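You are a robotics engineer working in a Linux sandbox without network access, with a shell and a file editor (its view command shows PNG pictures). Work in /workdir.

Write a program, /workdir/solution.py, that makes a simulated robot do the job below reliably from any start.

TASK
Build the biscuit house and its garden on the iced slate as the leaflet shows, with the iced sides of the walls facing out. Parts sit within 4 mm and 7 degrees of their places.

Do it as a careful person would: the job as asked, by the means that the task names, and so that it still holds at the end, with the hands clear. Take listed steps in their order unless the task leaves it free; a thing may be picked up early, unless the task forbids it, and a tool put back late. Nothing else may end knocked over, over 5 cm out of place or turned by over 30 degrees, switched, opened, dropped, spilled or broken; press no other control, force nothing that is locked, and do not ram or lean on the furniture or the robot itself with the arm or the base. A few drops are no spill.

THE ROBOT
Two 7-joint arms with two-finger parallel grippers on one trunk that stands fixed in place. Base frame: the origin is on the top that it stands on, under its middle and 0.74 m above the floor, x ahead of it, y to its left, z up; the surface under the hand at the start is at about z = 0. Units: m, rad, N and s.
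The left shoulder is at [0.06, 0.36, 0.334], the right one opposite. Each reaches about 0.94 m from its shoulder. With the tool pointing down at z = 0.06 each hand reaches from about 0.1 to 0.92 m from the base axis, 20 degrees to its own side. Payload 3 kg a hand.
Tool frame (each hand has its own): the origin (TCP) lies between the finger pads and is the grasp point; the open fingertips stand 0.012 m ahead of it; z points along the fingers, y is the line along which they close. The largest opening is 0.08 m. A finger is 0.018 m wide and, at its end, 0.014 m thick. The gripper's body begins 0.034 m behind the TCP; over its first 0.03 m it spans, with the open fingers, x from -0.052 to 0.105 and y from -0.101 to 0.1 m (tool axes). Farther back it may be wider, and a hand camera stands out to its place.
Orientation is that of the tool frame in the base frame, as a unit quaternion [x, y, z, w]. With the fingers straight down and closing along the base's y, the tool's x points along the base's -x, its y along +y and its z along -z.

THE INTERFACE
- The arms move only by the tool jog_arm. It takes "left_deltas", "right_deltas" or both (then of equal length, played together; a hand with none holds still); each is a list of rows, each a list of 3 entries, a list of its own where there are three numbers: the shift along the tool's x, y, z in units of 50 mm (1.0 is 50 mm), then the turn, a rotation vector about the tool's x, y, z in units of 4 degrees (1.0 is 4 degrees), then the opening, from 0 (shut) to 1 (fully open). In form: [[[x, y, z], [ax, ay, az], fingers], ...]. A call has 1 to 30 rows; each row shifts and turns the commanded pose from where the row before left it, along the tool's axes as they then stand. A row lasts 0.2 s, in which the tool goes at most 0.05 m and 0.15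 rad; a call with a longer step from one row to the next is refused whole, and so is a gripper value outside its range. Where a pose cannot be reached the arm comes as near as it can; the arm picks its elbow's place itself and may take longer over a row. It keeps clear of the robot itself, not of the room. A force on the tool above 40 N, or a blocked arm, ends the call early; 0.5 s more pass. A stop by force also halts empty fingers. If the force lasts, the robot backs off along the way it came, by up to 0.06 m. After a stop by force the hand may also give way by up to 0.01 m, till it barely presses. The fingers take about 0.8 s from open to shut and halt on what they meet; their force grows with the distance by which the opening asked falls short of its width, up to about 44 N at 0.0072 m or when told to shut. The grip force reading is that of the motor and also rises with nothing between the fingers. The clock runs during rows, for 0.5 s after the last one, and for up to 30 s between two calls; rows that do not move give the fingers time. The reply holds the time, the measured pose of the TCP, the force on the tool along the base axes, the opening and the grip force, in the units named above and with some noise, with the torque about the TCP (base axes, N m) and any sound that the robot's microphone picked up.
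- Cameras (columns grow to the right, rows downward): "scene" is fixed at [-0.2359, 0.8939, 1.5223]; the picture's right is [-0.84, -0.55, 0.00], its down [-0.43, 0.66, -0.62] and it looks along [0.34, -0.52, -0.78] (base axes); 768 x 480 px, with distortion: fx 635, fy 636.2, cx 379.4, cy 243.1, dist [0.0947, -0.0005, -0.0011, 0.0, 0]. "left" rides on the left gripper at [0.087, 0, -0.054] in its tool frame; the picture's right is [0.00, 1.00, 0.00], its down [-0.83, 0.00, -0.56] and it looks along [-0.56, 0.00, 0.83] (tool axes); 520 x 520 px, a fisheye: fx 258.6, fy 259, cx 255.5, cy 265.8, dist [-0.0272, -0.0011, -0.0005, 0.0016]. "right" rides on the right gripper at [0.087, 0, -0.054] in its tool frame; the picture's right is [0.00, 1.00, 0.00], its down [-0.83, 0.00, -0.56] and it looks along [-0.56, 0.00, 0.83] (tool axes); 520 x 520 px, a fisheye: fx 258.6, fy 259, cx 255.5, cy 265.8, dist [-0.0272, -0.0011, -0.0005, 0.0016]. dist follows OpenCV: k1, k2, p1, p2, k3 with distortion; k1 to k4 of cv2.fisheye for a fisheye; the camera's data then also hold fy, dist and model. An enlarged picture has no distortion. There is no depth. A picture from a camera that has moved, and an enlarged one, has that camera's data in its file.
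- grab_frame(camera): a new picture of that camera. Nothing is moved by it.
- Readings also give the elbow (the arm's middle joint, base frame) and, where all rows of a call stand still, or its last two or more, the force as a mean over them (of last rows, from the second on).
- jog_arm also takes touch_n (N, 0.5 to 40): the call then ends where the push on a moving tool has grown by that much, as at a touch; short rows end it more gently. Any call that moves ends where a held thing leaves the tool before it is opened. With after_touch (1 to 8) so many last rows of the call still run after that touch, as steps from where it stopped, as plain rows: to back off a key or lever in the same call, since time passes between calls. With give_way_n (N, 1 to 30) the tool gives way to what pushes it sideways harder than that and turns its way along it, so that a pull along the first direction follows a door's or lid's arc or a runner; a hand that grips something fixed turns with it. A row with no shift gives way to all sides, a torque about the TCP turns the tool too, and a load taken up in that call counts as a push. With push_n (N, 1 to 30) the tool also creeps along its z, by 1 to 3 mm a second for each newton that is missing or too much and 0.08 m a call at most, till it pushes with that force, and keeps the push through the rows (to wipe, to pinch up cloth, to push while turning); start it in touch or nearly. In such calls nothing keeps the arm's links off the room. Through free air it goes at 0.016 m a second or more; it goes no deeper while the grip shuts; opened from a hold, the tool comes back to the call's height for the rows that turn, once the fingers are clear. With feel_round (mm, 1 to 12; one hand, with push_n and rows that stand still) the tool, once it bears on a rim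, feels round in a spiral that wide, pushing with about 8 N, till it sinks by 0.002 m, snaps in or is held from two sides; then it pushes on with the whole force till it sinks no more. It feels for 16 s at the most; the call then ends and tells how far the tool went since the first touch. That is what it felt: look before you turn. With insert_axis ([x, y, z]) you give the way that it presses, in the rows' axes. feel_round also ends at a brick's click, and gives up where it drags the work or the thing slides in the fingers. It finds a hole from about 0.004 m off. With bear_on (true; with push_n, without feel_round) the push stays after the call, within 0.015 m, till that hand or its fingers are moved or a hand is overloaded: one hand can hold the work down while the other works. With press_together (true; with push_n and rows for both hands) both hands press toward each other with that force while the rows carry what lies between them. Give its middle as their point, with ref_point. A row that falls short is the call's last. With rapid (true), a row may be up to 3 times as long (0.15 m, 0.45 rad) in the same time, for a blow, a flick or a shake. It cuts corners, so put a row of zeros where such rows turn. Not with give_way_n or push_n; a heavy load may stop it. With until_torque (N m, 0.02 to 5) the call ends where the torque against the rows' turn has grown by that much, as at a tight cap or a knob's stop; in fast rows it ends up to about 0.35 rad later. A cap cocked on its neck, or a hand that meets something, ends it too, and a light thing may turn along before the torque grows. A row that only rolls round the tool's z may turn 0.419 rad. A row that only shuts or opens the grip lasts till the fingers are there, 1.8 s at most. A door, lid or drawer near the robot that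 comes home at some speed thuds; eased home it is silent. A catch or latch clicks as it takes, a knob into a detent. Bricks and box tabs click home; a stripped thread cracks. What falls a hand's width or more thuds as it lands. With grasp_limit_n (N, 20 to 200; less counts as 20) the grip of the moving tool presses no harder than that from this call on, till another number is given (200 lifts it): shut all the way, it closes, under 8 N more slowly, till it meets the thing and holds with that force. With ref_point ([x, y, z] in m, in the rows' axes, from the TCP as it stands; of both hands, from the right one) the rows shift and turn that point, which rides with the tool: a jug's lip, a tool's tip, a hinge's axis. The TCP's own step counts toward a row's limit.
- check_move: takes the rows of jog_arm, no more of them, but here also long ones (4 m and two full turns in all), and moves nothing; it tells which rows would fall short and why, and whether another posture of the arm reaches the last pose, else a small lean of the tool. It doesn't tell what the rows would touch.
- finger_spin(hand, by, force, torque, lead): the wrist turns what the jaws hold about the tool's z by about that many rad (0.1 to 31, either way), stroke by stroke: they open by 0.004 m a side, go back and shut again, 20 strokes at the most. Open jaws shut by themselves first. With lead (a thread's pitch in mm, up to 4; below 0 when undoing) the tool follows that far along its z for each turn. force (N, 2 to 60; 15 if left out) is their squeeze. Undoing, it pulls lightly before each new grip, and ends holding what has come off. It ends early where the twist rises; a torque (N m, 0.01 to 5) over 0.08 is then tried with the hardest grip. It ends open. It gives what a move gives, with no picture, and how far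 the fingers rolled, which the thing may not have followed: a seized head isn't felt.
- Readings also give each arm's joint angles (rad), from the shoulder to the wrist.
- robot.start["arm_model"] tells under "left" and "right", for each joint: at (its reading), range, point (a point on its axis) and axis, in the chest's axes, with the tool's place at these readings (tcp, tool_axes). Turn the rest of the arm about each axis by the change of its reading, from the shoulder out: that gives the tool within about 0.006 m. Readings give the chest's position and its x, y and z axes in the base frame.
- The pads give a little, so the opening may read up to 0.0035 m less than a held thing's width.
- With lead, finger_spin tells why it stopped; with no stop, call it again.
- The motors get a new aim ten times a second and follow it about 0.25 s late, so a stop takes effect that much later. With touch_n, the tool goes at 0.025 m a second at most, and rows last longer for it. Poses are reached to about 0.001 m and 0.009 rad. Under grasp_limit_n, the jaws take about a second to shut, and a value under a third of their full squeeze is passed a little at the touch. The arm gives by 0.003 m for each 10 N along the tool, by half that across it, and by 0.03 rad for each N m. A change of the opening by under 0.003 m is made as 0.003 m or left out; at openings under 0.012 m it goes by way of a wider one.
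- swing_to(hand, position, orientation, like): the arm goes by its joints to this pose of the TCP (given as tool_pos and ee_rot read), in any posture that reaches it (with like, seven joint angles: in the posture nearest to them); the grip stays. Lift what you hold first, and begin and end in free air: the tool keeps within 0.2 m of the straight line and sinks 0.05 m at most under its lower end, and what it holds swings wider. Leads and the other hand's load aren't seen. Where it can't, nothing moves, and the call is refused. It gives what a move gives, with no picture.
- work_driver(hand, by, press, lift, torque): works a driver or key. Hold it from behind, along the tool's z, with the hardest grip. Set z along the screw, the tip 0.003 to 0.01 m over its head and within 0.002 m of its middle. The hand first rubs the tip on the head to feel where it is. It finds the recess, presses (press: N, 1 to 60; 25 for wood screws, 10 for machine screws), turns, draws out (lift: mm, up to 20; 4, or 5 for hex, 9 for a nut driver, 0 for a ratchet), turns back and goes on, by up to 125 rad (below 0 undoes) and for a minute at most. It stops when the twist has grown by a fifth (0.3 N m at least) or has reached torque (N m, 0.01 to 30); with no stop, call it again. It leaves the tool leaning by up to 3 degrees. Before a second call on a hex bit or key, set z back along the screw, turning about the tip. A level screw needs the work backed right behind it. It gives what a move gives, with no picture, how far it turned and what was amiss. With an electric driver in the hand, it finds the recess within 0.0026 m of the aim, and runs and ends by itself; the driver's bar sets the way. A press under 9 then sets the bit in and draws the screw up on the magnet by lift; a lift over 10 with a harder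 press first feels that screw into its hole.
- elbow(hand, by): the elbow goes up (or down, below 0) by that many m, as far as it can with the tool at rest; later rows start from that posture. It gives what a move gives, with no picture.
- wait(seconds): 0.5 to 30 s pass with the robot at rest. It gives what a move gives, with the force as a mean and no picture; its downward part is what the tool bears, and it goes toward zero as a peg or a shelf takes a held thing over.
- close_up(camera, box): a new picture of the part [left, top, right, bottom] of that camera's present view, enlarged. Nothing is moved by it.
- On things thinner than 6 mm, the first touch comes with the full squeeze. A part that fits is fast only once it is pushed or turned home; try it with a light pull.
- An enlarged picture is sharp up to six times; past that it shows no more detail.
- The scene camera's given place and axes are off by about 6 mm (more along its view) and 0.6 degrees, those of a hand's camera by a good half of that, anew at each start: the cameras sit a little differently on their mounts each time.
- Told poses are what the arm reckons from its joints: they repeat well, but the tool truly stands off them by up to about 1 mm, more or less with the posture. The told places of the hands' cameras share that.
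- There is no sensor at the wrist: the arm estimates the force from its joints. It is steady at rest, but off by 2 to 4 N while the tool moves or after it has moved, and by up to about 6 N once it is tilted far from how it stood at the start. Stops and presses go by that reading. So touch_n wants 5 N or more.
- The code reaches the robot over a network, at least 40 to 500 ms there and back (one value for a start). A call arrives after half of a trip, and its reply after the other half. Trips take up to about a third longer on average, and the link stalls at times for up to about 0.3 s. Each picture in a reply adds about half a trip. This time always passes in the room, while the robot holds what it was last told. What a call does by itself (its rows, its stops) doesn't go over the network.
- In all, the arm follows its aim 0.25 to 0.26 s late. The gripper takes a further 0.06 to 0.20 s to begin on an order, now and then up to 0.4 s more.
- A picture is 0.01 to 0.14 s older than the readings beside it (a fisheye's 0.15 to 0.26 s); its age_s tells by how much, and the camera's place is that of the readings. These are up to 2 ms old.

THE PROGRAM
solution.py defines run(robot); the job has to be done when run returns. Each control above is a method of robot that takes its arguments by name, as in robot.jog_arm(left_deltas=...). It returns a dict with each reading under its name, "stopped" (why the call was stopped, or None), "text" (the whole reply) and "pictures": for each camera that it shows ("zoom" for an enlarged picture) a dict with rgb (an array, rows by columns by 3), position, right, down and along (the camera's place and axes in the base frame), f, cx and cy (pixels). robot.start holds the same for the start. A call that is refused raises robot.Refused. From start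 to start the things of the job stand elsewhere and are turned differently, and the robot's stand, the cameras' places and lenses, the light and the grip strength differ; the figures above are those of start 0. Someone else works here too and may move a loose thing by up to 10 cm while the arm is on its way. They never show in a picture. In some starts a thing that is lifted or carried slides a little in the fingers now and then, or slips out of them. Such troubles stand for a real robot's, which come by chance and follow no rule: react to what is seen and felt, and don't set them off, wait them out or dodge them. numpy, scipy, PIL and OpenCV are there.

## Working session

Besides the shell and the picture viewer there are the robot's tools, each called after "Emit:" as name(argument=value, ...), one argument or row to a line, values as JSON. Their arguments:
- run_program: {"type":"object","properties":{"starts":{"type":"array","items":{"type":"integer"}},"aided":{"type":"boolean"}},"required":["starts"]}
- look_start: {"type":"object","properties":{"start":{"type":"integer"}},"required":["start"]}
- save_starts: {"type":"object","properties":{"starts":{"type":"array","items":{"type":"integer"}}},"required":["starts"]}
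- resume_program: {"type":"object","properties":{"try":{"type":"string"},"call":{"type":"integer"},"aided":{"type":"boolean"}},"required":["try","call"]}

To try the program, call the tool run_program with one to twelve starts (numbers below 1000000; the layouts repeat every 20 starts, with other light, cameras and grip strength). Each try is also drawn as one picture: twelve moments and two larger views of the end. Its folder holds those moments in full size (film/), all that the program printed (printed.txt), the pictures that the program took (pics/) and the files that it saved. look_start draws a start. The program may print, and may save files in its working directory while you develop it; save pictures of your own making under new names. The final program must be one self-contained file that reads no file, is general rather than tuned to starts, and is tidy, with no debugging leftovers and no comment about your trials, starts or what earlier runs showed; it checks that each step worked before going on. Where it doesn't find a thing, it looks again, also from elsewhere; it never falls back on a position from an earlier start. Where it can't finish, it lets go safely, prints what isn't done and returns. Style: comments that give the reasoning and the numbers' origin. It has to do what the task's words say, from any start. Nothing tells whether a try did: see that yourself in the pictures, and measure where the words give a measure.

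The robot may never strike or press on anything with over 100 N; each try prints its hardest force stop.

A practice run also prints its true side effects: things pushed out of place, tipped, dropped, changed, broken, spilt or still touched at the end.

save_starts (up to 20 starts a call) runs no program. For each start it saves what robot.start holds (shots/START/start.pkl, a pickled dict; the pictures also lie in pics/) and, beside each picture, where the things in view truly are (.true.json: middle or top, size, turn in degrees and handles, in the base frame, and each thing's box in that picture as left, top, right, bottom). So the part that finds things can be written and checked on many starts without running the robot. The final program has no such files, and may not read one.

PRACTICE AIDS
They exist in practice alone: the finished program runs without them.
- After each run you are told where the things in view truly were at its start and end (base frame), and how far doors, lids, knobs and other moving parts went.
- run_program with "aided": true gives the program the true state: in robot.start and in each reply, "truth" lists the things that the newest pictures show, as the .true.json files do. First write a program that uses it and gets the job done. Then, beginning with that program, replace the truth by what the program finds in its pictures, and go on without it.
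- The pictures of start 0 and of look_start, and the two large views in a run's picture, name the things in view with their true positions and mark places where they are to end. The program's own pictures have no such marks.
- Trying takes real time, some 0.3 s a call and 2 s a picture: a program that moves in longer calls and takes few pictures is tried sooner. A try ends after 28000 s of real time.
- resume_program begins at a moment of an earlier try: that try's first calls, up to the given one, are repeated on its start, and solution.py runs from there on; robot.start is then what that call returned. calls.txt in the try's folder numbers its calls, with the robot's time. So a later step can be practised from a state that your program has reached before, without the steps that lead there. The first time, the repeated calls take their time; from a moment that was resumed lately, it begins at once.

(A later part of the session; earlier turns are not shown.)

```bash
cd /workdir && cat src/e_arm.py src/h_paths.py
```

```text
# ---------------------------------------------------------------- the robot's controls

ROW_SHIFT, ROW_TURN = 0.05, radians(4)      # the units of jog_arm's rows
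FAST, SLOW, CREEP = 0.03, 0.004, 0.001      # m per row of 0.2 s
GUARD = 7.0         # N; the force reading wanders by up to 4 N while the arm moves
GRIP_FORCE = 20     # N; the gentlest grip there is, as everything here is food


class Arm:
    """One arm's state and its moves. Moves are made relative to the measured pose, which takes
    out the offset of about 1 mm between the commanded pose and the reached one."""

    def __init__(self, hand, robot, arms):
        self.hand, self.robot, self.arms = hand, robot, arms
        self.kinematics = Kinematics(hand, robot.start)
        self.side = np.sign(self.kinematics.shoulder[1])
        self.read(robot.start)
        self.eye = Eye(robot.start["pictures"][hand], self.pose)
        self.opening = min(self.gap, MAX_GAP)
        self.load = None        # the part in the fingers
        self.grasp = None       # the tool's pose in that part's frame
        self.held_gap = None    # what the fingers read when they took it

    @property
    def other(self):
        return self.arms[OTHER[self.hand]]

    def read(self, reply):
        if self.hand + "_tool_pos" in reply:
            self.pose = shift(*reply[self.hand + "_tool_pos"])
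            self.pose[:3, :3] = Rotation.from_quat(reply[self.hand + "_ee_rot"]).as_matrix()
            self.joints = np.array(reply[self.hand + "_joint angles"], float)
            self.gap = float(reply[self.hand + "_finger_gap"])

    def call(self, control, **arguments):
        reply = getattr(self.robot, control)(**arguments)
        for arm in self.arms.values():
            arm.read(reply)
        for arm in self.arms.values():
            # Fingers that have closed further than a turned star would let them have lost their part.
            if arm.load and arm.gap < 0.5 * arm.held_gap:
                arm.load = None
                raise Trouble("it slipped out of the fingers")
        return reply

    def bodies(self, joints=None):
        """Hand and links as solids; a link's sphere becomes a cube a little smaller than it."""
        tools, spheres = self.kinematics.forward(self.joints if joints is None else joints)
        links = Solids([shift(*c) for c in spheres[0]], np.outer(0.9 * RADII, np.ones(3)), 0 * RADII)
        return (HAND_BODY + fingers(self.gap)).at(tools[0]) + links

    def rows(self, poses, pace):
        """Rows along straight pieces through these poses; a turn counts with a lever of 0.1 m."""
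        rows, last = [], self.pose
        for start, end in zip([self.pose] + poses, poses):
            length, angle = apart(start, end)
            count = math.ceil(max(length / pace, angle / min(10 * pace, 0.14), 1e-6))
            for i in range(1, count + 1):
                pose = blend(start, end, i / count)
                step, last = inv(last) @ pose, pose
                rows.append([(step[:3, 3] / ROW_SHIFT).tolist(), (rotvec_of(step) / ROW_TURN).tolist(),
                             self.opening / MAX_GAP])
        return rows

    def move(self, *poses, pace=FAST, guard=None):
        """Goes through the poses; tells whether it got to the last one without being stopped."""
        rows = self.rows(list(poses), pace)
        options = {"touch_n": guard} if guard else {}
        for first in range(0, len(rows), 30):
            reply = self.call("jog_arm", **{self.hand + "_deltas": rows[first:first + 30]}, **options)
            if reply["stopped"]:
                note("stopped", self.hand, reply["stopped"], np.round(self.pose[:3, 3] - poses[-1][:3, 3], 4))
                return False
        length, angle = apart(self.pose, poses[-1])
        return length < 0.006 and angle < radians(3)

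    def settle(self, pose, within=0.0004):
        """Removes what is left of the error. The joints stick and slip by about 0.3 mm, so a whole
        correction would overshoot."""
        for _ in range(3):
            if is_within(apart(self.pose, pose), (within, radians(0.35))):
                break
            self.move(blend(self.pose, pose, 0.7), pace=SLOW)

    def feel_in(self):
        """Presses a jammed part down in a spiral of 2 mm, until it finds its slot and is home."""
        still = [[0, 0, 0], [0, 0, 0], self.opening / MAX_GAP]
        reply = self.call("jog_arm", **{self.hand + "_deltas": [still] * 2}, push_n=6, feel_round=2,
                          insert_axis=(-self.pose[2, :3]).tolist())
        note("  felt", reply["text"].splitlines()[-2:])

    def swing(self, joints):
        """Goes to a posture by the joints; gives False if the robot finds no way there."""
        pose, before = self.kinematics.forward(joints)[0][0], self.joints
        try:
            reply = self.call("swing_to", hand=self.hand, position=pose[:3, 3].tolist(), like=joints.tolist(),
                              orientation=Rotation.from_matrix(pose[:3, :3]).as_quat().tolist())
        except self.robot.Refused as refusal:
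            note("refused", refusal, self.hand, self.joints, joints, self.other.joints)
            return False
        if reply["stopped"]:
            back = np.clip(before - self.joints, -0.08, 0.08)
            self.move(self.kinematics.forward(self.joints + back)[0][0])
            raise Trouble("the %s arm was stopped on its way" % self.hand)
        return apart(self.pose, pose)[0] < 0.01

    def rest(self):
        """After a swing the arm still creeps by up to 1 mm for half a second."""
        self.call("wait", seconds=0.5)

    def set_fingers(self, opening):
        self.opening = float(np.clip(opening, 0, MAX_GAP))
        still = [[0, 0, 0], [0, 0, 0], self.opening / MAX_GAP]
        self.call("jog_arm", **{self.hand + "_deltas": [still] * 4}, grasp_limit_n=GRIP_FORCE)

    def open_wide(self):
        """Takes the fingers out of the middle of the camera's picture."""
        if self.opening < MAX_GAP:
            self.set_fingers(MAX_GAP)

    def snap(self, points=None):
        """A picture, enlarged to these points unless they fill most of the fisheye anyway."""
        box = None if points is None else self.eye.box_round(points, self.pose)
        if box is None or box[2] - box[0] > 360:
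            picture = self.call("grab_frame", camera=self.hand)["pictures"][self.hand]
        else:
            picture = self.call("close_up", camera=self.hand, box=box)["pictures"]["zoom"]
        own_hand = (PALM + fingers(self.gap)).at(self.pose)
        return View(picture, self.eye, own_hand + self.bodies().beyond(self.pose[:3, 3], 0.25) + MAST
                    + self.other.bodies())

# ---------------------------------------------------------------- ways through the room

TRAVEL_HEIGHT = 0.24    # the finished house is 0.12 high, and a gable hangs 0.08 under the TCP
OPTICAL_AXIS = radians(56)      # below the horizon, with the fingers straight down
# Postures of either arm that hold its hand 0.45 high, ever farther out at its side of the bench.
PARKING = np.array([(-0.4, -0.6, 0, 2.3, 0, 1.4, 0), (-1.1, -0.3, 0, 2.1, 0, 1.3, 0), (-1.7, 0.2, 0, 1.5, 0, 1.4, 0)])


def viewpoint(arm, target, heading, pitch, distance):
    """The tool's pose that shows the target from this direction, leaning as little as it can."""
    lean = np.clip(0.0, pitch - OPTICAL_AXIS - radians(22), pitch - OPTICAL_AXIS + radians(8))
    T = tool_down(heading, lean)
    sight = np.r_[math.cos(pitch) * np.array([math.cos(heading), math.sin(heading)]), -math.sin(pitch)]
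    T[:3, 3] = target - distance * sight - T[:3, :3] @ arm.eye.mount[:3, 3]
    return T


def at_travel_height(pose):
    return raised(pose, max(0.0, TRAVEL_HEIGHT - pose[2, 3]))


def shortfall(value, wanted):
    """0 where the value is as wanted, rising to 1 where it is nil."""
    return np.clip(1 - value / wanted, 0, None) ** 2


def posture_chain(arm, poses, solids):
    """The best postures for straight moves through these poses, as (cost, postures), or None.

    During such moves the arm keeps near its present posture, so the first one decides them all.
    """
    kinematics, chain = arm.kinematics, []
    for pose in poses:
        options = kinematics.postures(pose)
        if not len(options):
            return None
        chain.append(options[((chain[-1][:, None] - options) ** 2).sum(2).argmin(1)] if chain else options)
    chain = np.stack(chain, 1)
    chain = chain[(kinematics.slack(chain).min(1) > 0.07)
                  & (np.abs(np.diff(chain, axis=1)).max((1, 2), initial=0) < 1.1)][::2]
    if not len(chain):
        return None
    flat = chain.reshape(-1, 7)
    tools, spheres = kinematics.forward(flat)
    own = kinematics.self_clearance(tools, spheres) - 0.03      # the robot itself stops at about 0.025
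    links = (solids.distance(spheres[:, MOVING_LINKS]) - RADII[MOVING_LINKS]).min(1) - 0.01
    cost = (flat ** 2 @ [0.04, 0, 0.12, 0, 0.15, 0, 0] + shortfall(kinematics.slack(flat), 0.35)
            + 2 * shortfall(own, 0.04) + 2 * shortfall(links, 0.04))
    cost[(own < 0) | (links < 0)] = np.inf
    cost = cost.reshape(chain.shape[:2]).max(1) + 0.02 * norm(chain[:, 0] - arm.joints, axis=1)
    return (cost.min(), chain[cost.argmin()]) if np.isfinite(cost.min()) else None


def clearance(arm, joints, solids):
    """How far hand, load and links stay from the solids and from the arm itself, for each posture."""
    tools, spheres = arm.kinematics.forward(joints)
    skin = np.r_[COARSE_BODY_SKIN, fingers(arm.gap).skin(0.05)]
    if arm.load:
        skin = np.r_[skin, apply(inv(arm.grasp), arm.load.kind.skin[::3])]
    points = skin @ np.swapaxes(tools[:, :3, :3], 1, 2) + tools[:, None, :3, 3]
    return np.min([solids.distance(points).min(1), arm.kinematics.self_clearance(tools, spheres),
                   (solids.distance(spheres[:, MOVING_LINKS]) - RADII[MOVING_LINKS]).min(1)], 0)


def route(arm, goal, solids):
    """Postures that lead to the goal on straight lines between the joint angles, or None.
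    Random trees grow from both ends until they meet; then the way is shortened."""
    kinematics, chance, ends = arm.kinematics, np.random.default_rng(0), np.array([arm.joints, goal])
    wanted = min(0.03, clearance(arm, ends, solids).min() - 0.004)
    lowest = min(TRAVEL_HEIGHT, kinematics.forward(ends)[0][:, 2, 3].min()) - 0.05

    def advance(a, b):
        """The farthest that the arm gets from a towards b, less a margin where it is blocked."""
        line = np.linspace(a, b, int(norm(b - a) / 0.1) + 3)
        blocked = (clearance(arm, line, solids) < wanted) | (kinematics.forward(line)[0][:, 2, 3] < lowest)
        return line[max(0, blocked.argmax() - 2)] if blocked.any() else b

    def grow(tree, aim):
        branch = min(tree, key=lambda way: norm(way[-1] - aim))
        tree.append(branch + [advance(branch[-1], aim)])
        return tree[-1]

    trees = [[arm.joints]], [[goal]]
    for i in range(160):
        aim = ends[0] + chance.uniform(size=7) * (ends[1] - ends[0]) + min(0.3 + i / 60, 1) * chance.normal(size=7)
        first = grow(trees[i % 2], np.clip(aim, kinematics.low + 0.1, kinematics.high - 0.1)) if i else trees[0][0]
        second = grow(trees[1 - i % 2], first[-1])
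        if second[-1] is first[-1]:
            way, short = (first + second[-2::-1])[::(-1) ** i], []
            while len(way) > 1:
                way = way[next((k for k in range(len(way) - 1, 1, -1) if advance(way[0], way[k]) is way[k]), 1):]
                short.append(way[0])
            return short
    return None


def is_direct(arm, start, end):
    """Whether swing_to has no reason to leave this line in joint space: the tool must keep within
    0.2 m of the straight way and sink less than 0.05 m."""
    path = arm.kinematics.forward(np.linspace(start, end, 11))[0][:, :3, 3]
    bow = norm(path - np.linspace(path[0], path[-1], 11), axis=1).max()
    return bow < 0.12 and path[:, 2].min() > min(path[0, 2], path[-1, 2]) - 0.03


def swing_along(arm, start, end, retries=2):
    """Follows a line in joint space, in halves where it is not direct or the robot refuses it."""
    if is_direct(arm, start, end):
        if arm.swing(end):
            return True
        retries -= 1
    middle = (start + end) / 2
    return retries >= 0 and swing_along(arm, start, middle, retries) and swing_along(arm, middle, end, retries)


class Pilot:
    """Brings the arms from one place to another, clear of the scene and of each other."""

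    def __init__(self, scene):
        self.scene = scene

    def fixed_solids(self, arm):
        """What this arm has to keep clear of even with the other one parked."""
        return self.scene.solids() + MAST + arm.other.bodies(PARKING[-1])

    def go(self, arm, goal):
        self.rise(arm)
        other = arm.other.bodies()
        postures = clearance_between(arm, goal, other) > 0.02 and route(arm, goal, self.scene.solids() + MAST + other)
        if not postures:
            note("no route", arm.hand)
            return False
        return all(swing_along(arm, arm.joints, end) for end in postures)

    def rise(self, arm):
        if arm.pose[2, 3] < TRAVEL_HEIGHT - 0.04:
            arm.move(at_travel_height(arm.pose))

    def make_room(self, arm, postures, wanted):
        """Parks the other arm as far out as it takes to leave this much room round these postures."""
        other = arm.other
        rooms = [min(wanted, clearance_between(arm, postures, other.bodies(q))) for q in [other.joints, *PARKING]]
        for room, parking in sorted(zip(rooms[1:], PARKING), key=lambda option: -option[0]):
            if room < rooms[0] + 0.005 or self.go(other, parking):
                return

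    def visit(self, arm, postures):
        """Goes to the first posture, with room made for all of them. Where the way there is blocked,
        more room is made, and at last the arm starts anew from its own side."""
        self.make_room(arm, postures, 0.07)
        if self.go(arm, postures[0]):
            return True
        self.make_room(arm, np.r_[postures, np.linspace(arm.joints, postures[0], 12)], 0.15)
        if self.go(arm, postures[0]):
            return True
        self.go(arm, PARKING[0])
        self.go(arm.other, PARKING[-1])
        return self.go(arm, postures[0])

    def go_to_one_of(self, arm, choices, keep_clear=None):
        """Goes to the best of these (cost, pose) pairs. The other arm makes room, unless the
        room that it needs is given."""
        solids, options = self.fixed_solids(arm) + (keep_clear or Solids()), []
        for cost, pose in sorted(choices, key=lambda choice: choice[0]):
            if len(options) > 1 and options[0][0] < cost + 0.1:
                break
            chain = posture_chain(arm, [pose], solids)
            if chain and clearance(arm, chain[1], solids)[0] > 0.04:
                options = sorted(options + [(cost + chain[0], chain[1])], key=lambda option: option[0])
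        return any(self.go(arm, postures[0]) if keep_clear else self.visit(arm, postures)
                   for _, postures in options[:4])


def clearance_between(arm, postures, bodies):
    tools, spheres = arm.kinematics.forward(postures)
    points = COARSE_BODY_SKIN @ np.swapaxes(tools[:, :3, :3], 1, 2) + tools[:, None, :3, 3]
    return min(bodies.distance(points).min(), bodies.distance(tools[:, :3, 3]).min() - 0.05,
               (bodies.distance(spheres[:, MOVING_LINKS]) - RADII[MOVING_LINKS]).min())
```

```bash
cd /workdir && cat src/f_slate.py src/i_grasps.py
```

```text
# ---------------------------------------------------------------- fitting models to edges

def edge_normals(view, points, tangents, outward):
    """The pixels of edge points, and the edge's outward normals in the picture."""
    pixels = view.project(points)
    normals = unit(view.project(points + 1e-4 * tangents) - pixels)[:, ::-1] * [1, -1]
    return pixels, normals * np.sign(((view.project(points + 1e-4 * outward) - pixels) * normals).sum(1))[:, None]


def profiles(view, image, points, tangents, outward, reach):
    """The image across each edge point, from inside to outside, averaged a little along the edge.
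    Gives the points' pixels, their normals, the offsets along those, and the values there."""
    pixels, normals = edge_normals(view, points, tangents, outward)
    along = normals[:, ::-1] * [1, -1]
    offsets = np.arange(-math.ceil(reach) - 3, math.ceil(reach) + 3.1, 0.5)
    spots = (pixels[:, None, None] + offsets[:, None, None] * normals[:, None, None]
             + np.arange(-2, 3)[:, None] * along[:, None, None])
    return pixels, normals, offsets, sample(image, spots).mean(2)


def slope(values):
    """The rise over 1.5 px along each profile."""
    kernel = np.float32([[-1, -2, -2, 0, 2, 2, 1]]) / 5
    return cv2.filter2D(values, -1, kernel, borderType=cv2.BORDER_REPLICATE)


class Matches:
    """The edge points of a model that one view has in sight, and where it shows them.

    For each point: its place in the model, its pixel and normal at the pose looked at, and the
    strength of the edge at the offsets along that normal, in units of the least that counts.
    The match is the best peak within `reach` pixels, where near ones are preferred.
    """

    def __init__(self, view, pose, points, pixels, normals, offsets, strength, reach):
        self.view, self.points, self.pixels, self.normals = view, points, pixels, normals
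        self.offsets, self.strength = offsets, strength
        middle = strength[:, 1:-1]
        is_peak = (middle >= strength[:, :-2]) & (middle > strength[:, 2:]) & (np.abs(offsets[1:-1]) <= reach)
        rated = is_peak * middle * np.exp(-0.5 * (offsets[1:-1] / reach) ** 2)
        rows, best = np.arange(len(rated)), rated.argmax(1)
        a, b, c = (strength[rows, best + i] for i in range(3))
        self.found = rated[rows, best] > 1
        self.peaks = offsets[best + 1] + 0.25 * np.clip((a - c) / np.minimum(a - 2 * b + c, -1e-9), -1, 1)
        size = norm(apply(pose, points) - view.position, axis=1) / view.lens.focal[0]
        # An edge is good to 0.3 px and the models to 0.25 mm; wide searches are trusted less.
        self.spread = np.sqrt(0.3 ** 2 + (0.00025 / size) ** 2 + (reach / 6) ** 2)

    def offsets_at(self, pose):
        return ((self.view.project(apply(pose, self.points)) - self.pixels) * self.normals).sum(1)

    def misses(self, pose):
        """How far off the model is at this pose, in units of the expected spread."""
        return ((self.offsets_at(pose) - self.peaks) / self.spread)[self.found]


def best_guess(matches, poses, spreads):
    """The numbers for which the models' `poses` lie on the most edges. Random trials that narrow
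    down, unlike a descent, don't get caught on a neighbouring edge."""
    chance, guess = np.random.default_rng(0), np.zeros(len(spreads))
    slopes = [np.array([m.offsets_at(poses(0.1 * step)[i]) - m.offsets_at(poses(0 * step)[i])
                        for step in np.diag(spreads)]) * 10 for i, m in enumerate(matches)]
    for width, blur in ((1.3, 7), (0.7, 5), (0.35, 3), (0.15, 1)):
        trials = np.r_[[guess], guess + width * chance.normal(size=(1500, len(spreads)))]
        scores = -2 * (trials ** 2).sum(1)
        for m, rates in zip(matches, slopes):
            votes = maximum_filter1d(np.maximum(m.strength, 0) / (np.abs(m.strength) + 2), blur)
            columns = np.rint(2 * (trials @ rates - m.offsets[0])).astype(int).clip(0, len(m.offsets) - 1)
            scores += votes[np.arange(len(votes)), columns].sum(1)
        guess = trials[scores.argmax()]
    return guess * spreads


def softened(misses):
    """Residuals whose squares add up to Cauchy's loss, so that wrong matches count little.
    Neighbouring edge points err together: about four of them are worth one measurement."""
    return 0.5 * np.sign(misses) * np.sqrt(np.log1p(misses ** 2))


def solve(residuals, spreads, start):
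    """The numbers that make the residuals least, each held near zero by its expected spread."""
    return spreads * least_squares(lambda u: np.r_[residuals(u * spreads), u], start / spreads,
                                   method="lm", xtol=1e-3, ftol=1e-4, max_nfev=25 * len(spreads)).x


# ---------------------------------------------------------------- the slate and the cameras' calibration

CELL = 0.003
BENCH = np.stack(np.meshgrid(np.arange(0.05, 0.62, CELL), np.arange(-0.64, 0.66, CELL), [0.0],
                             indexing="ij"), -1)[:, :, 0]      # where the hands can work on the table


def from_above(view, image, height):
    """An image of the view laid on the bench at this height, and where that holds."""
    pixels = view.project(BENCH + height * Z)
    return sample(image, pixels), view.is_open(pixels)


def within(x, y, half, grow=0.0, middle=(0, 0)):
    return (np.abs(x - middle[0]) < half[0] + grow) & (np.abs(y - middle[1]) < half[1] + grow)


def match_pattern(image, pattern, turns, radius):
    """For each spot of the bench, how well a pattern of weights fits the image, and at which turn."""
    half = int(radius / CELL)
    u, v = np.mgrid[-half:half + 1, -half:half + 1] * CELL
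    padded = cv2.copyMakeBorder(np.float32(image), half, half, half, half, cv2.BORDER_CONSTANT)
    best, yaws = np.full(image.shape, -np.inf), np.zeros(image.shape)
    for yaw in turns:
        c, s = math.cos(yaw), math.sin(yaw)
        scores = cv2.matchTemplate(padded, np.float32(pattern(c * u + s * v, c * v - s * u)), cv2.TM_CCORR)
        best, yaws = np.maximum(best, scores), np.where(scores > best, yaw, yaws)
    return best, yaws


def best_spot(scores, yaws):
    cell = np.unravel_index(scores.argmax(), scores.shape)
    return planar(*BENCH[cell], yaws[cell])


def slate_pattern(x, y):
    """White icing, a darker band round it, and the house's dark groove, which tells the ends apart."""
    groove = within(x, y, FLOOR_HALF, 0.007, HOUSE) & ~within(x, y, FLOOR_HALF, 0.001, HOUSE)
    icing = within(x, y, ICING_HALF) & ~groove
    band = within(x, y, ICING_HALF, 0.012) & ~within(x, y, ICING_HALF)
    return icing / icing.sum() - 0.7 * band / band.sum() - 0.3 * groove / groove.sum()


def spot_slate(view):
    """The slate's rough pose. Blue light sets the icing off from all the wood."""
    blue, seen = from_above(view, np.float32(view.rgb[..., 2]), ICING_TOP)
    blue = np.where(seen, blue / np.percentile(blue[seen], 95), 0.7)
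    return best_spot(*match_pattern(np.minimum(blue, 1) - 0.7, slate_pattern, around(120), 0.18))


def slate_edges(eye):
    """The slate's edges as seen from a point in its frame: points, tangents, outward directions
    and the sign of the step in brightness. A side of slate or icing that faces the eye ends at
    its foot; the house's floor and the fences' slots show by the shade under their top edges."""
    rectangles = [((0, 0), ICING_HALF, SLATE_TOP, ICING_TOP, -1, 0.005), ((0, 0), SLATE_HALF, 0, SLATE_TOP, 1, 0.005),
                  (HOUSE, FLOOR_HALF, RAIL_TOP, RAIL_TOP, -1, 0.003)]
    rectangles += [(slot, FENCE_SLOT_HALF, FENCE_RAIL_TOP, FENCE_RAIL_TOP, 1, 0.002) for slot in FENCE_SLOTS]
    rows = []
    for centre, half, foot, top, step, spacing in rectangles:
        for outward in (X, Y, -X, -Y):
            tangent = np.cross(Z, outward)
            middle, length = np.r_[centre, 0] + np.r_[half, 0] * outward, np.abs(tangent[:2]) @ half - spacing
            middle += (foot if (eye - middle) @ outward > 0 else top) * Z
            rows += [np.r_[middle + s * tangent, tangent, outward, step]
                     for s in np.linspace(-length, length, int(2 * length / spacing) + 1)]
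    return np.split(np.array(rows), [3, 6, 9], 1)


def match_slate(view, slate, reach, solids):
    """Looks for the slate's edges within `reach` (m) of where they should be."""
    points, tangents, outward, step = slate_edges(apply(inv(slate), view.position))
    R = slate[:3, :3].T
    reach = max(1.5, reach / view.pixel_size(slate[:3, 3]))
    pixels, normals, offsets, values = profiles(view, view.rgb.mean(2, dtype=np.float32), apply(slate, points),
                                                tangents @ R, outward @ R, reach)
    seen = view.sees(apply(slate, points), solids)
    return Matches(view, slate, points[seen], pixels[seen], normals[seen], offsets,
                   (slope(values) * step)[seen] / 5, reach)


def agreement(matches, pose):
    """The share of the edge points in sight that the pictures show where this pose puts them."""
    hits = sum((np.abs(m.misses(pose)) < 2).sum() for m in matches)
    return hits / max(sum(len(m.points) for m in matches), 12)


def fit_slate(view, slate, solids):
    """The slate's pose as this one view shows it, and how well it agrees. Height and tilt give a
    little, since each posture of the arm has its own error of up to 1 mm."""
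    spreads = np.array([0.004, 0.004, 0.001, radians(0.15), radians(0.15), radians(1)])
    six = best_guess([match_slate(view, slate, 0.01, solids)], lambda six: [slate @ nudge(six)], spreads)
    for reach in (0.0015, 0.001, 0.0008):
        matches = match_slate(view, slate @ nudge(six), reach, solids)
        six = solve(lambda six: softened(matches.misses(slate @ nudge(six))), spreads, six)
    return slate @ nudge(six), agreement([matches], slate @ nudge(six))


def calibrate(eye, views, slate):
    """Finds the camera's true place on the hand, at which all views agree on the slate's pose;
    gives that pose. The robot's data allow for about 3.5 mm and 0.35 degrees."""
    spreads = np.array([0.003] * 3 + [radians(0.4)] * 3 + [0.02, 0.02, 0.0003, 1e-6, 1e-6, radians(5)])

    def residuals(numbers):
        eye.correction = nudge(numbers[:6])
        return np.concatenate([softened(m.misses(slate @ nudge(numbers[6:])) / 2) for m in matches])

    pose, numbers = slate, 0 * spreads
    for reach in (0.012, 0.007, 0.004, 0.002, 0.0015):
        matches = [match_slate(view, pose, reach, Solids()) for view in views]
        numbers = solve(residuals, spreads, numbers)
        eye.correction, pose = nudge(numbers[:6]), slate @ nudge(numbers[6:])
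    return pose


def white_of(views, slate):
    """The icing's colour. Where the picture is burnt out, its shaded parts still give the hue."""
    spots = apply(slate, np.stack(np.meshgrid(np.linspace(-0.12, 0.12, 120), np.linspace(-0.09, 0.09, 90),
                                              [ICING_TOP]), -1).reshape(-1, 3))
    colours = np.concatenate([sample(np.float32(v.rgb), v.project(spots[v.sees(spots)])) for v in views])
    level = np.median(colours[:, 1])
    unburnt = colours[(colours.max(1) < 245) & (colours[:, 1] > 0.6 * level)]
    return np.float32(level * np.median(unburnt / unburnt[:, 1:2], 0))

# ---------------------------------------------------------------- choosing a grasp

APPROACH = 0.06         # the hand looks at a part from so far above its grasp
FINGER_ROOM = 0.005     # between an open pad and the part, on the way to it
RELEASE_ROOM = 0.004    # the same, after letting go


def backed_off(tool, distance):
    """The tool lifted as steeply as it can be without moving along the line on which it closes."""
    return shift(*distance * unit(Z - tool[2, 1] * tool[:3, 1])) @ tool


def fingertip_depth(tool):
    """How far the lowest corner of a fingertip lies under the middle of the pads."""
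    return -(PAD_END - PAD_MIDDLE) * tool[2, 2] + 0.009 * abs(tool[2, 0])


def grasps(part):
    """The tool's poses in the part's frame, each with the width there and a cost for its slant."""
    kind, lies = part.kind, part.pose[2, 2] < 0.7
    floor = apply(part.pose, kind.mesh.points)[:, 2].min()
    for heading, point, width, cost in kind.grips:
        for lean in np.radians(np.arange(-110, 120, 10)) if lies else kind.leans:
            pads = shift(*point) @ tool_down(heading, lean)
            if not lies:    # a slanting fingertip reaches lower by its corner, so the grasp moves up
                pads = raised(pads, fingertip_depth(pads) - (PAD_END - PAD_MIDDLE))
            pads = part.pose @ pads
            if pads[2, 2] < -0.5 and abs(pads[2, 1]) < 0.3:
                pads = backed_off(pads, max(0, floor + 0.002 - pads[2, 3] + fingertip_depth(pads)))
                yield (inv(part.pose) @ pads @ shift(z=-PAD_MIDDLE), width,
                       cost + 1.5 * lean ** 2 + 1.5 * pads[2, 0] ** 2 * lies + 8 * pads[2, 1] ** 2)


@functools.cache
def finger_skin(gap):
    return fingers(gap).skin(0.004)


def crowding(tools, gap, solids, own=Solids()):
    """What it costs to have the hand at these poses among the solids; infinite if it would touch.
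    `own` is the part that lies between the fingers."""
    solids, cost = solids.near(tools[-1][:3, 3], 0.22), 0.0
    for skin, things, least, wanted in ((finger_skin(round(gap, 3)), solids, 0.001, 0.005),
                                        (BODY_SKIN, solids + own, 0.003, 0.015)):
        gaps = np.min([things.distances(apply(tool, skin)).min(1) for tool in tools], 0) - least
        if gaps.min() < 0:
            return np.inf
        cost += shortfall(gaps, wanted).sum()
    return cost


def column(arm, tools, solids):
    """The cost and the postures for going down through these poses from above."""
    for extra, height in enumerate((TRAVEL_HEIGHT, 0.16)):
        top = raised(tools[0], max(0.03, height - tools[0][2, 3]))
        chain = posture_chain(arm, [top] + tools, solids)
        if chain:
            return chain[0] + 0.5 * extra, chain[1]
    return np.inf, None


class Plan:
    """Which arm takes a part how, and its postures, from the top down, at both ends of the move."""

    def __init__(self, cost, arm=None, grasp=None, width=None, taking=None, putting=None):
        self.cost, self.arm, self.grasp, self.width = cost, arm, grasp, width
        self.taking, self.putting = taking, putting


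def plan_move(pilot, arms, part, way, failures=()):
    """The best plan to take the part and bring it along this way (in the base frame), or None.
    For a part that is in a hand already, only the putting down is planned. An arm's grasp that
    has failed before is chosen less readily."""
    solids, known = pilot.scene.solids(without=part) + pilot.scene.columns, {}
    fixed = {arm: pilot.fixed_solids(arm) for arm in arms}
    holders = [arm for arm in arms if arm.load is part]

    def once(function, *arguments, key):
        """Turning a round part at its place leads to the same poses again and again."""
        key = function, key[0], (key[1].round(4) + 0).tobytes()
        if key not in known:
            known[key] = function(*arguments)
        return known[key]

    options = []
    for grasp, width, cost in [(arm.grasp, arm.gap, 0.0) for arm in holders] or grasps(part):
        taking = [backed_off(part.pose @ grasp, distance) for distance in (APPROACH, 0.025, 0)]
        cost += 0 if holders else crowding(taking[1:], width + 2 * FINGER_ROOM, solids, part.solids)
        for spin in [turn(angle * Z) for angle in part.kind.turns] if np.isfinite(cost) else []:
            putting = [pose @ spin @ grasp for pose in way]
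            total = cost + once(crowding, [backed_off(putting[-1], 0.025)] + putting[1:], width + 2 * RELEASE_ROOM,
                                solids, key=(None, putting[-1]))
            options.append((total, grasp, width, taking[::2], [putting[0], putting[-1]]))
    best = Plan(np.inf)
    for basic, grasp, width, taking, putting in sorted(options, key=lambda option: option[0]):
        for arm in holders or arms:
            cost = basic + sum(a is arm and is_within(apart(g, grasp), (0.006, radians(15))) for a, g in failures)
            if cost + 0.2 < best.cost:      # two postures hardly ever cost less than 0.2
                first = (0.0, None) if holders else once(column, arm, taking, fixed[arm], key=(arm, taking[-1]))
                if cost + first[0] < best.cost:
                    second = once(column, arm, putting, fixed[arm], key=(arm, putting[-1]))
                    if cost + first[0] + second[0] < best.cost:
                        best = Plan(cost + first[0] + second[0], arm, grasp, width, first[1], second[1])
    return best if best.arm else None
```

```bash
cd /workdir && cat src/g_parts.py
```

```text
# ---------------------------------------------------------------- measuring a part

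def outline(kind, pose, view):
    """Points, tangents and outward directions of the part's outline in this view, in its own frame."""
    mesh = kind.mesh
    sight = apply(inv(pose), view.position) - mesh.points
    rim = ((mesh.normals_a * sight).sum(1) > 0) != ((mesh.normals_b * sight).sum(1) > 0)
    return mesh.points[rim], mesh.tangents[rim], (mesh.normals_a + mesh.normals_b)[rim]


def silhouette(kind, pose, view):
    mask = np.zeros(view.rgb.shape[:2], np.uint8)
    corners = view.project(apply(pose, np.concatenate(kind.mesh.faces)))
    corners = np.int32(16 * np.clip(corners, -2000, 2000))
    for face in np.split(corners, np.cumsum([len(f) for f in kind.mesh.faces])[:-1]):
        cv2.fillPoly(mask, [face], 1, shift=4)
    return mask


def match_part(kind, pose, view, reach, solids):
    """Looks for the part's outline within `reach` (m): steps in colour that have its colour inside.
    On a roof it also looks for the piping: bright lines about 2 mm wide."""
    points, tangents, outward = outline(kind, pose, view)
    rim, R, size = len(points), pose[:3, :3].T, view.pixel_size(apply(pose, kind.middle))
    reach = max(1.5, reach / size)
    layers = [np.float32(view.rgb), view.likeness(kind.colours)]
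    if kind is ROOF and unit(view.position - pose[:3, 3]) @ pose[:3, 2] > 0.2:
        points, tangents = np.r_[points, ROOF_PIPING[0]], np.r_[tangents, ROOF_PIPING[1]]
        outward = np.r_[outward, np.cross(ROOF_PIPING[1], Z)]
        fine, broad = (cv2.GaussianBlur(layers[0][..., 2], (0, 0), max(0.5, 0.0005 / size) * k) for k in (1, 3))
        layers.append(fine - broad)
    pixels, normals, offsets, values = profiles(view, np.dstack(layers), apply(pose, points), tangents @ R,
                                                outward @ R, reach)
    own = cv2.blur(values[..., 3], (3, 1))
    inside, outside = np.roll(own, 5, 1), np.roll(own, -5, 1)
    strength = norm(slope(values[..., :3]), axis=2) * inside * (1 - 0.8 * outside) / 2
    strength[rim:] = values[rim:, :, -1] / 3
    seen = view.sees(apply(pose, points), solids)
    seen[:rim] &= sample(silhouette(kind, pose, view), pixels + 2 * normals)[:rim] == 0
    return Matches(view, pose, points[seen], pixels[seen], normals[seen], offsets, strength[seen], reach)


def refine(kind, pose, views, spreads, solids, frame=None):
    """Fits the part's outline in all views; gives its pose and how well they agree with it.
    `spreads` are the shifts and turns to be expected in `frame` (by default at the part's middle)."""
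    frame = pose @ shift(*kind.middle) if frame is None else frame
    in_frame, spreads = inv(frame) @ pose, np.array(spreads)
    six = best_guess([match_part(kind, pose, view, 0.007, solids) for view in views],
                     lambda six: [frame @ nudge(six) @ in_frame] * len(views), spreads)
    for reach in (0.002, 0.0013, 0.001):
        matches = [match_part(kind, frame @ nudge(six) @ in_frame, view, reach, solids) for view in views]
        six = solve(lambda six: np.concatenate([softened(m.misses(frame @ nudge(six) @ in_frame)) for m in matches]),
                    spreads, six)
    pose = frame @ nudge(six) @ in_frame
    return pose, agreement(matches, pose)


def search(kind, poses, shifts, views, solids):
    """Tries each pose at each shift. Gives the best score and pose; a score of 1 means the part's
    colour all along the inside of its outline and nowhere outside."""
    scores, counts = np.zeros((len(poses), len(shifts))), np.zeros((len(poses), 1))
    for view in views:
        middle = apply(poses[0], kind.middle)
        size = view.pixel_size(middle)
        image = cv2.GaussianBlur(view.likeness(kind.colours), (0, 0), max(0.7, 0.001 / size))
        moves = (view.project(middle + shifts) - view.project(middle))[:, None]
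        for i, pose in enumerate(poses):
            edge = outline(kind, pose, view)
            points, tangents, outward = (a[::len(a) // 50 + 1] @ pose[:3, :3].T for a in edge)
            pixels, normals = edge_normals(view, points + pose[:3, 3], tangents, outward)
            seen = view.is_open(pixels) & ~solids.hide(view.position, points + pose[:3, 3])
            pixels, across = pixels[seen] + moves, max(1.5, 0.002 / size) * normals[seen]
            scores[i] += (sample(image, pixels - across) - sample(image, pixels + across)).sum(1)
            counts[i] += seen.sum()
    scores /= np.maximum(counts, 20)
    i, j = np.unravel_index(scores.argmax(), scores.shape)
    return scores[i, j], shift(*shifts[j]) @ poses[i]


def lattice(*axes):
    return np.stack(np.meshgrid(*axes), -1).reshape(-1, 3)


def disc(middle, radius):
    return middle + radius * np.array([X, Y, -X, -Y])


def steps(half, step):
    return np.arange(-half, half + step / 2, step)


def quality(kind, pose, agreed, views, solids):
    """0.4 to 0.7 for a part where it is, under 0.3 for any other fit."""
    return agreed * search(kind, [pose], np.zeros((1, 3)), views, solids)[0]


# ---------------------------------------------------------------- finding things on the bench

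def evidence(views, colours, height, known=()):
    """How well all views agree that these colours lie at this height over each spot of the bench.
    A view counts by the number of its pixels there, and not where it shows a known part."""
    total = weights = 0.0
    for view in views:
        unexplained = 1 - sum((silhouette(part.kind, part.pose, view) for part in known), np.uint8(0)).clip(0, 1)
        image = np.dstack(np.broadcast_arrays(view.likeness(colours), np.float32(unexplained)))
        values, seen = from_above(view, image, height)
        weight = seen * values[..., 1] * (view.lens.focal[0] / ((BENCH - view.position) ** 2).sum(2)) ** 2
        total, weights = total + weight * np.log(0.15 + 0.85 * values[..., 0]), weights + weight
    return np.where(weights > 1, (np.exp(total / np.maximum(weights, 1)) - 0.15) / 0.85, 0)


def likely_spots(kind, image, area, count):
    """The poses at which the part's footprint fits that evidence best."""
    def pattern(x, y):
        distance = kind.solids.distance(np.dstack([x, y, 0 * x + kind.slice]))
        inside, ring = distance < 0.0005, (distance > 0.004) & (distance < 0.010)
        return inside / inside.sum() - ring / ring.sum()

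    turns = [0.0] if len(kind.turns) > 2 else np.radians(np.arange(0, 180, 4))
    scores, yaws = match_pattern(image, pattern, turns, kind.radius + 0.012)
    scores[~area], spots = 0, []
    while len(spots) < count and scores.max() > 0.1:
        spots.append(best_spot(scores, yaws))
        scores[kind.solids.at(spots[-1]).distance(BENCH + kind.slice * Z) < 0.012] = 0
    return spots


def slightly_turned(kind, pose):
    degrees = [0] if kind.is_round else [0, -15, 15, 30] if kind in STARS else [0, -3, 3, -6, 6]
    return [pose @ turn(radians(angle) * Z) for angle in degrees]


def stances_at(kind, spot, at_step):
    """The ways the part may rest at a spot, as lists of poses: upright first; then, for a loose
    part, lying on its side or (a star) leaning on a board's edge."""
    upright = slightly_turned(kind, raised(spot, kind.rest))
    if not kind.is_loose or kind in STARS and not at_step:
        return [upright]
    if kind.is_round:
        lying = shift(z=kind.mesh.points[:, 0].max()) @ ALONG_X @ shift(*-kind.middle)
        return [upright, [spot @ turn(yaw * Z) @ lying for yaw in around(12)]]
    leaning = [spot @ turn(a * Z) @ shift(z=0.005) @ turn(0.35 * Y) @ turn(-a * Z) for a in around(6)]
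    return [upright, [pose for lean in leaning for pose in slightly_turned(kind, lean)]]


def examine(kind, stances, views, solids):
    """The best fit of this kind of part near any of these stances, as (quality, pose)."""
    middle = apply(stances[0][0], kind.slice * Z)
    views = sorted((v for v in views if v.sees(middle[None])[0]), key=lambda v: v.pixel_size(middle))[:5]
    solids = solids.near(middle, 0.15)
    shifts = lattice(steps(0.009, 0.003), steps(0.009, 0.003), [0])
    best = 0.0, stances[0][0]
    for rank, poses in enumerate(stances if views else []):
        score, pose = search(kind, poses, shifts, views, solids + kind.rack.at(poses[0]))
        for _ in range(0 if kind.is_loose else 2):      # a long part's spot may be far off along it
            score, pose = search(kind, slightly_turned(kind, pose), shifts, views, solids + kind.rack.at(pose))
        if score > max(0.12, 0.8 * best[0]):
            lift, tilt = (0.0005, 0.02) if pose[2, 2] > 0.999 else (0.005, 0.2)
            pose, agreed = refine(kind, pose, views, [0.005, 0.005, lift, tilt, tilt, 0.1], solids + kind.rack.at(pose))
            rating = quality(kind, pose, agreed, views, solids + kind.rack.at(pose)) * (0.9 if rank else 1)
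            best = max(best, (rating, pose), key=lambda fit: fit[0])
    return best


def decoration(part, views, solids):
    """The shares of icing and of red on a biscuit's front (first row) and back."""
    x, z = np.meshgrid(steps(0.03, 0.001), np.arange(0.014, 0.046, 0.001))
    shares = []
    for side in (-1, 1):
        points = apply(part.pose, np.c_[x.ravel(), np.full(x.size, side * 0.004), z.ravel()])
        totals = np.array([0, 0, 100.0])
        for view in views:
            facing = unit(view.position - part.middle) @ part.pose[:3, 1] * side
            if facing > 0.15:
                pixels = view.project(points[view.sees(points, solids)])
                weight = facing * (0.001 / view.pixel_size(part.middle)) ** 2
                totals += weight * np.array([sample(view.likeness("sugar"), pixels).sum(),
                                             sample(view.likeness("red"), pixels).sum(), len(pixels)])
        shares.append(totals[:2] / totals[2])
    return np.array(shares)


def find_boards(views):
    """The two boards that the parts come on, by their paler wood."""
    def pattern(x, y):
        inside = within(x, y, BOARD_HALF) & ~within(x, y, BOARD_HALF, -0.015)
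        band = within(x, y, BOARD_HALF, 0.015) & ~within(x, y, BOARD_HALF)
        return inside / inside.sum() - band / band.sum()

    paler = evidence(views, "board", BOARD_TOP) - evidence(views, "table", BOARD_TOP)
    scores, yaws = match_pattern(paler, pattern, np.radians(np.arange(0, 180, 1.5)), 0.215)
    return [best_spot(np.where(side * BENCH[..., 1] > 0, scores, -1), yaws) for side in (1, -1)]


def find_table_edges(views, boards):
    """The y at which the table's wood ends, going outwards from the left and from the right board."""
    xs, ys = BENCH[:, 0, 0], BENCH[0, :, 1]
    is_wood = np.median(evidence(views, "table board wafer biscuit", 0.0)[(0.15 < xs) & (xs < 0.5)], 0) > 0.25
    return [side * np.min(side * ys[~is_wood & (side * (ys - board[1, 3]) > BOARD_HALF[1] + 0.03)], initial=0.66)
            for side, board in zip((1, -1), boards)]


# ---------------------------------------------------------------- what stands where

class Part:
    def __init__(self, kind, pose):
        self.kind, self.pose = kind, pose
        self.place = None       # set once it sits in its place on the slate

    @property
    def middle(self):
        return apply(self.pose, self.kind.middle)

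    @property
    def solids(self):
        return self.kind.solids.at(self.pose)

    @property
    def is_upright(self):
        return self.pose[2, 2] > math.cos(radians(4))

    def rest_at(self, pose, floor):
        """Takes a measured pose. A tilt of a few degrees is noise or play in a rack, and so are a few
        millimetres between it and the floor. A round part's own turn means nothing: one that lies
        gets a level y axis, to be gripped along it."""
        self.pose = pose
        if self.is_upright:
            self.pose = planar(*self.middle, yaw_of(pose)) @ shift(*-self.kind.middle)
        elif self.kind.is_round:
            self.pose = pose @ turn(math.atan2(pose[2, 1], pose[2, 0]) * Z)
        over = apply(self.pose, self.kind.mesh.points)[:, 2].min() - floor
        for height in (0.0, self.kind.rest):
            if abs(over - height) < 0.003:
                self.pose = raised(self.pose, height - over)
                break


def furniture(far, right):
    """The fixed things round the bench, measured from the boards' far edge and the table's right one."""
    return union([
        box((-1, 1), (-1, -0.009), (0, 0.109)), box((-1, 1), (-1, -0.07), (0, 0.28)),     # counter, things on it
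        box((0.20, 1), (-1, 0.17), (0, 2)),                                               # wall
        box((0, 1), (-1, 0), (0.54, 2)), box((0.06, 1), (-1, -0.05), (0.42, 2)),          # shelves, brackets
        box((0.045, 0.25), (0.10, 0.32), (0, 0.045)),                                     # cloth
        box((0.010, 0.25), (0.32, 0.62), (0, 0.085)),                                     # basket
        box((0, 0.1), (0.62, 1.07), (0, 0.305)).at(shift(0.035) @ turn(radians(31) * Y))  # leaflet
    ]).at(shift(far, right))


class Scene:
    """All that is known to stand on and round the bench."""

    def __init__(self, arms):
        self.columns = MAST + union(post(0.085, (0, 0.4)).at(shift(*arm.kinematics.shoulder[:2])) for arm in arms)
        self.slate, self.boards, self.racks, self.parts = None, [], Solids(), []
        self.area = np.ones(BENCH.shape[:2], bool)
        # Until the bench has been seen, the hands stay high and away from its far side and its right.
        self.room = union([box((0, 1.2), 1.2, (-0.1, 0.13)), box((0.58, 1.2), 1.2, (0, 0.27)),
                           box(1.2, (-1.2, -0.54), (0, 0.28)), box((0.65, 1.2), (-1.2, -0.30), (0, 2)),
                           box((0.45, 1.2), (-1.2, -0.50), (0.54, 2))])

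    def read_bench(self, views):
        self.boards = find_boards(views)
        left, right = find_table_edges(views, self.boards)
        self.room = furniture(max(board[0, 3] for board in self.boards) + BOARD_HALF[0], right)
        self.area = ((self.room + self.columns).distance(BENCH + 0.02 * Z) > 0) & (BENCH[..., 1] < left)
        self.room += box(1.2, 1.2, (-0.1, 0))

    def set_slate(self, pose):
        """What is built moves with the slate."""
        for part in self.parts:
            if part.place:
                part.pose = pose @ inv(self.slate) @ part.pose
        self.slate = pose

    def solids(self, without=None):
        """Everything but the part in a hand and the one given."""
        return union([self.room, self.racks] + [box(*BOARD_HALF, (0, BOARD_TOP)).at(b) for b in self.boards]
                     + ([] if self.slate is None else [SLATE_SOLIDS.at(self.slate)]) + [self.part_solids(without)])

    def part_solids(self, without=None):
        return union(part.solids for part in self.parts if part is not without)

    def trunk(self):
        """The stick, once it stands in its socket."""
        return next((part for part in self.parts if part.place and part.kind is STICK), None)

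    def floor(self, point):
        """The height of table, board or icing under a point."""
        tops = [BOARD_TOP for board in self.boards if within(*apply(inv(board), point)[:2], BOARD_HALF)]
        return max(tops + [ICING_TOP * within(*apply(inv(self.slate), point)[:2], ICING_HALF)])

    def lay(self, part, pose):
        part.rest_at(pose, self.floor(apply(pose, part.kind.middle)))

    def free_spots(self, part):
        """Level spots on the bench with the most room round them, where both hands work at ease."""
        solids, spots = self.solids(without=part), []
        for point in lattice(np.arange(0.27, 0.47, 0.02), np.arange(-0.42, 0.43, 0.02), [0.0]):
            floors = {self.floor(p) for p in disc(point, part.kind.radius + 0.015)}
            point[2] = max(floors)
            things = solids.only(solids.poses[:, 2, 3] + solids.halves[:, 2] > point[2] + 0.002)
            low, high = things.distance(point + np.outer([0.004, 0.06], Z))
            if len(floors) == 1 and point[2] < ICING_TOP and low > part.kind.radius + 0.015:
                spots.append((min(low, 0.07) + min(high, 0.15), tuple(point)))
        best = []
        for _, point in sorted(spots, reverse=True):
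            if all(math.dist(point, other) > 0.07 for other in best):
                best.append(point)
        return best

    def likely_stances(self, kinds, views):
        """Where the colours seen on the bench suggest these parts, as (kind, stances)."""
        maps = {}
        for kind in dict.fromkeys(kinds):
            key = kind.colours, kind.slice + kind.rest + (BOARD_TOP / 2 if kind.is_loose else BOARD_TOP)
            if key not in maps:
                maps[key] = evidence(views, *key, [p for p in self.parts if p.kind.colours == kind.colours])
            # Any dark speck resembles the thin stick, while nothing else is as green as a star.
            count = sum(k.colours == kind.colours for k in kinds) + (15 if kind is STICK else 1 if kind in STARS else 3)
            for spot in likely_spots(kind, maps[key], self.area, count):
                at_step = len({self.floor(p) for p in disc(spot[:3, 3], kind.radius + 0.006)}) > 1
                yield kind, stances_at(kind, raised(spot, self.floor(spot[:3, 3])), at_step)

    def find(self, kinds, candidates, views, least):
        """Adds as many of these parts as it finds with at least this quality; a kind may come twice.
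        The best fits choose first, so that no wall is taken for a piece of a gable, nor a small
        star for a large one."""
        taken = self.part_solids()
        fits = [(*examine(kind, stances, views, taken), kind) for kind, stances in candidates if kind in kinds]
        found, missing = [], list(kinds)
        for rating, pose, kind in sorted(fits, key=lambda fit: -fit[0]):
            part = Part(kind, pose)
            is_new = kind in missing and self.part_solids(self.trunk()).distance(part.middle) > 0.003
            note("fit", kind.name, round(rating, 2), pose[:3, 3].round(4), is_new and rating > least)
            if is_new and rating > least:
                self.lay(part, pose)
                found.append(part)
                missing.remove(kind)
                self.parts.append(part)
                if self.floor(part.middle) == BOARD_TOP and part.is_upright:
                    self.racks += kind.rack.at(part.pose)
        return found
```

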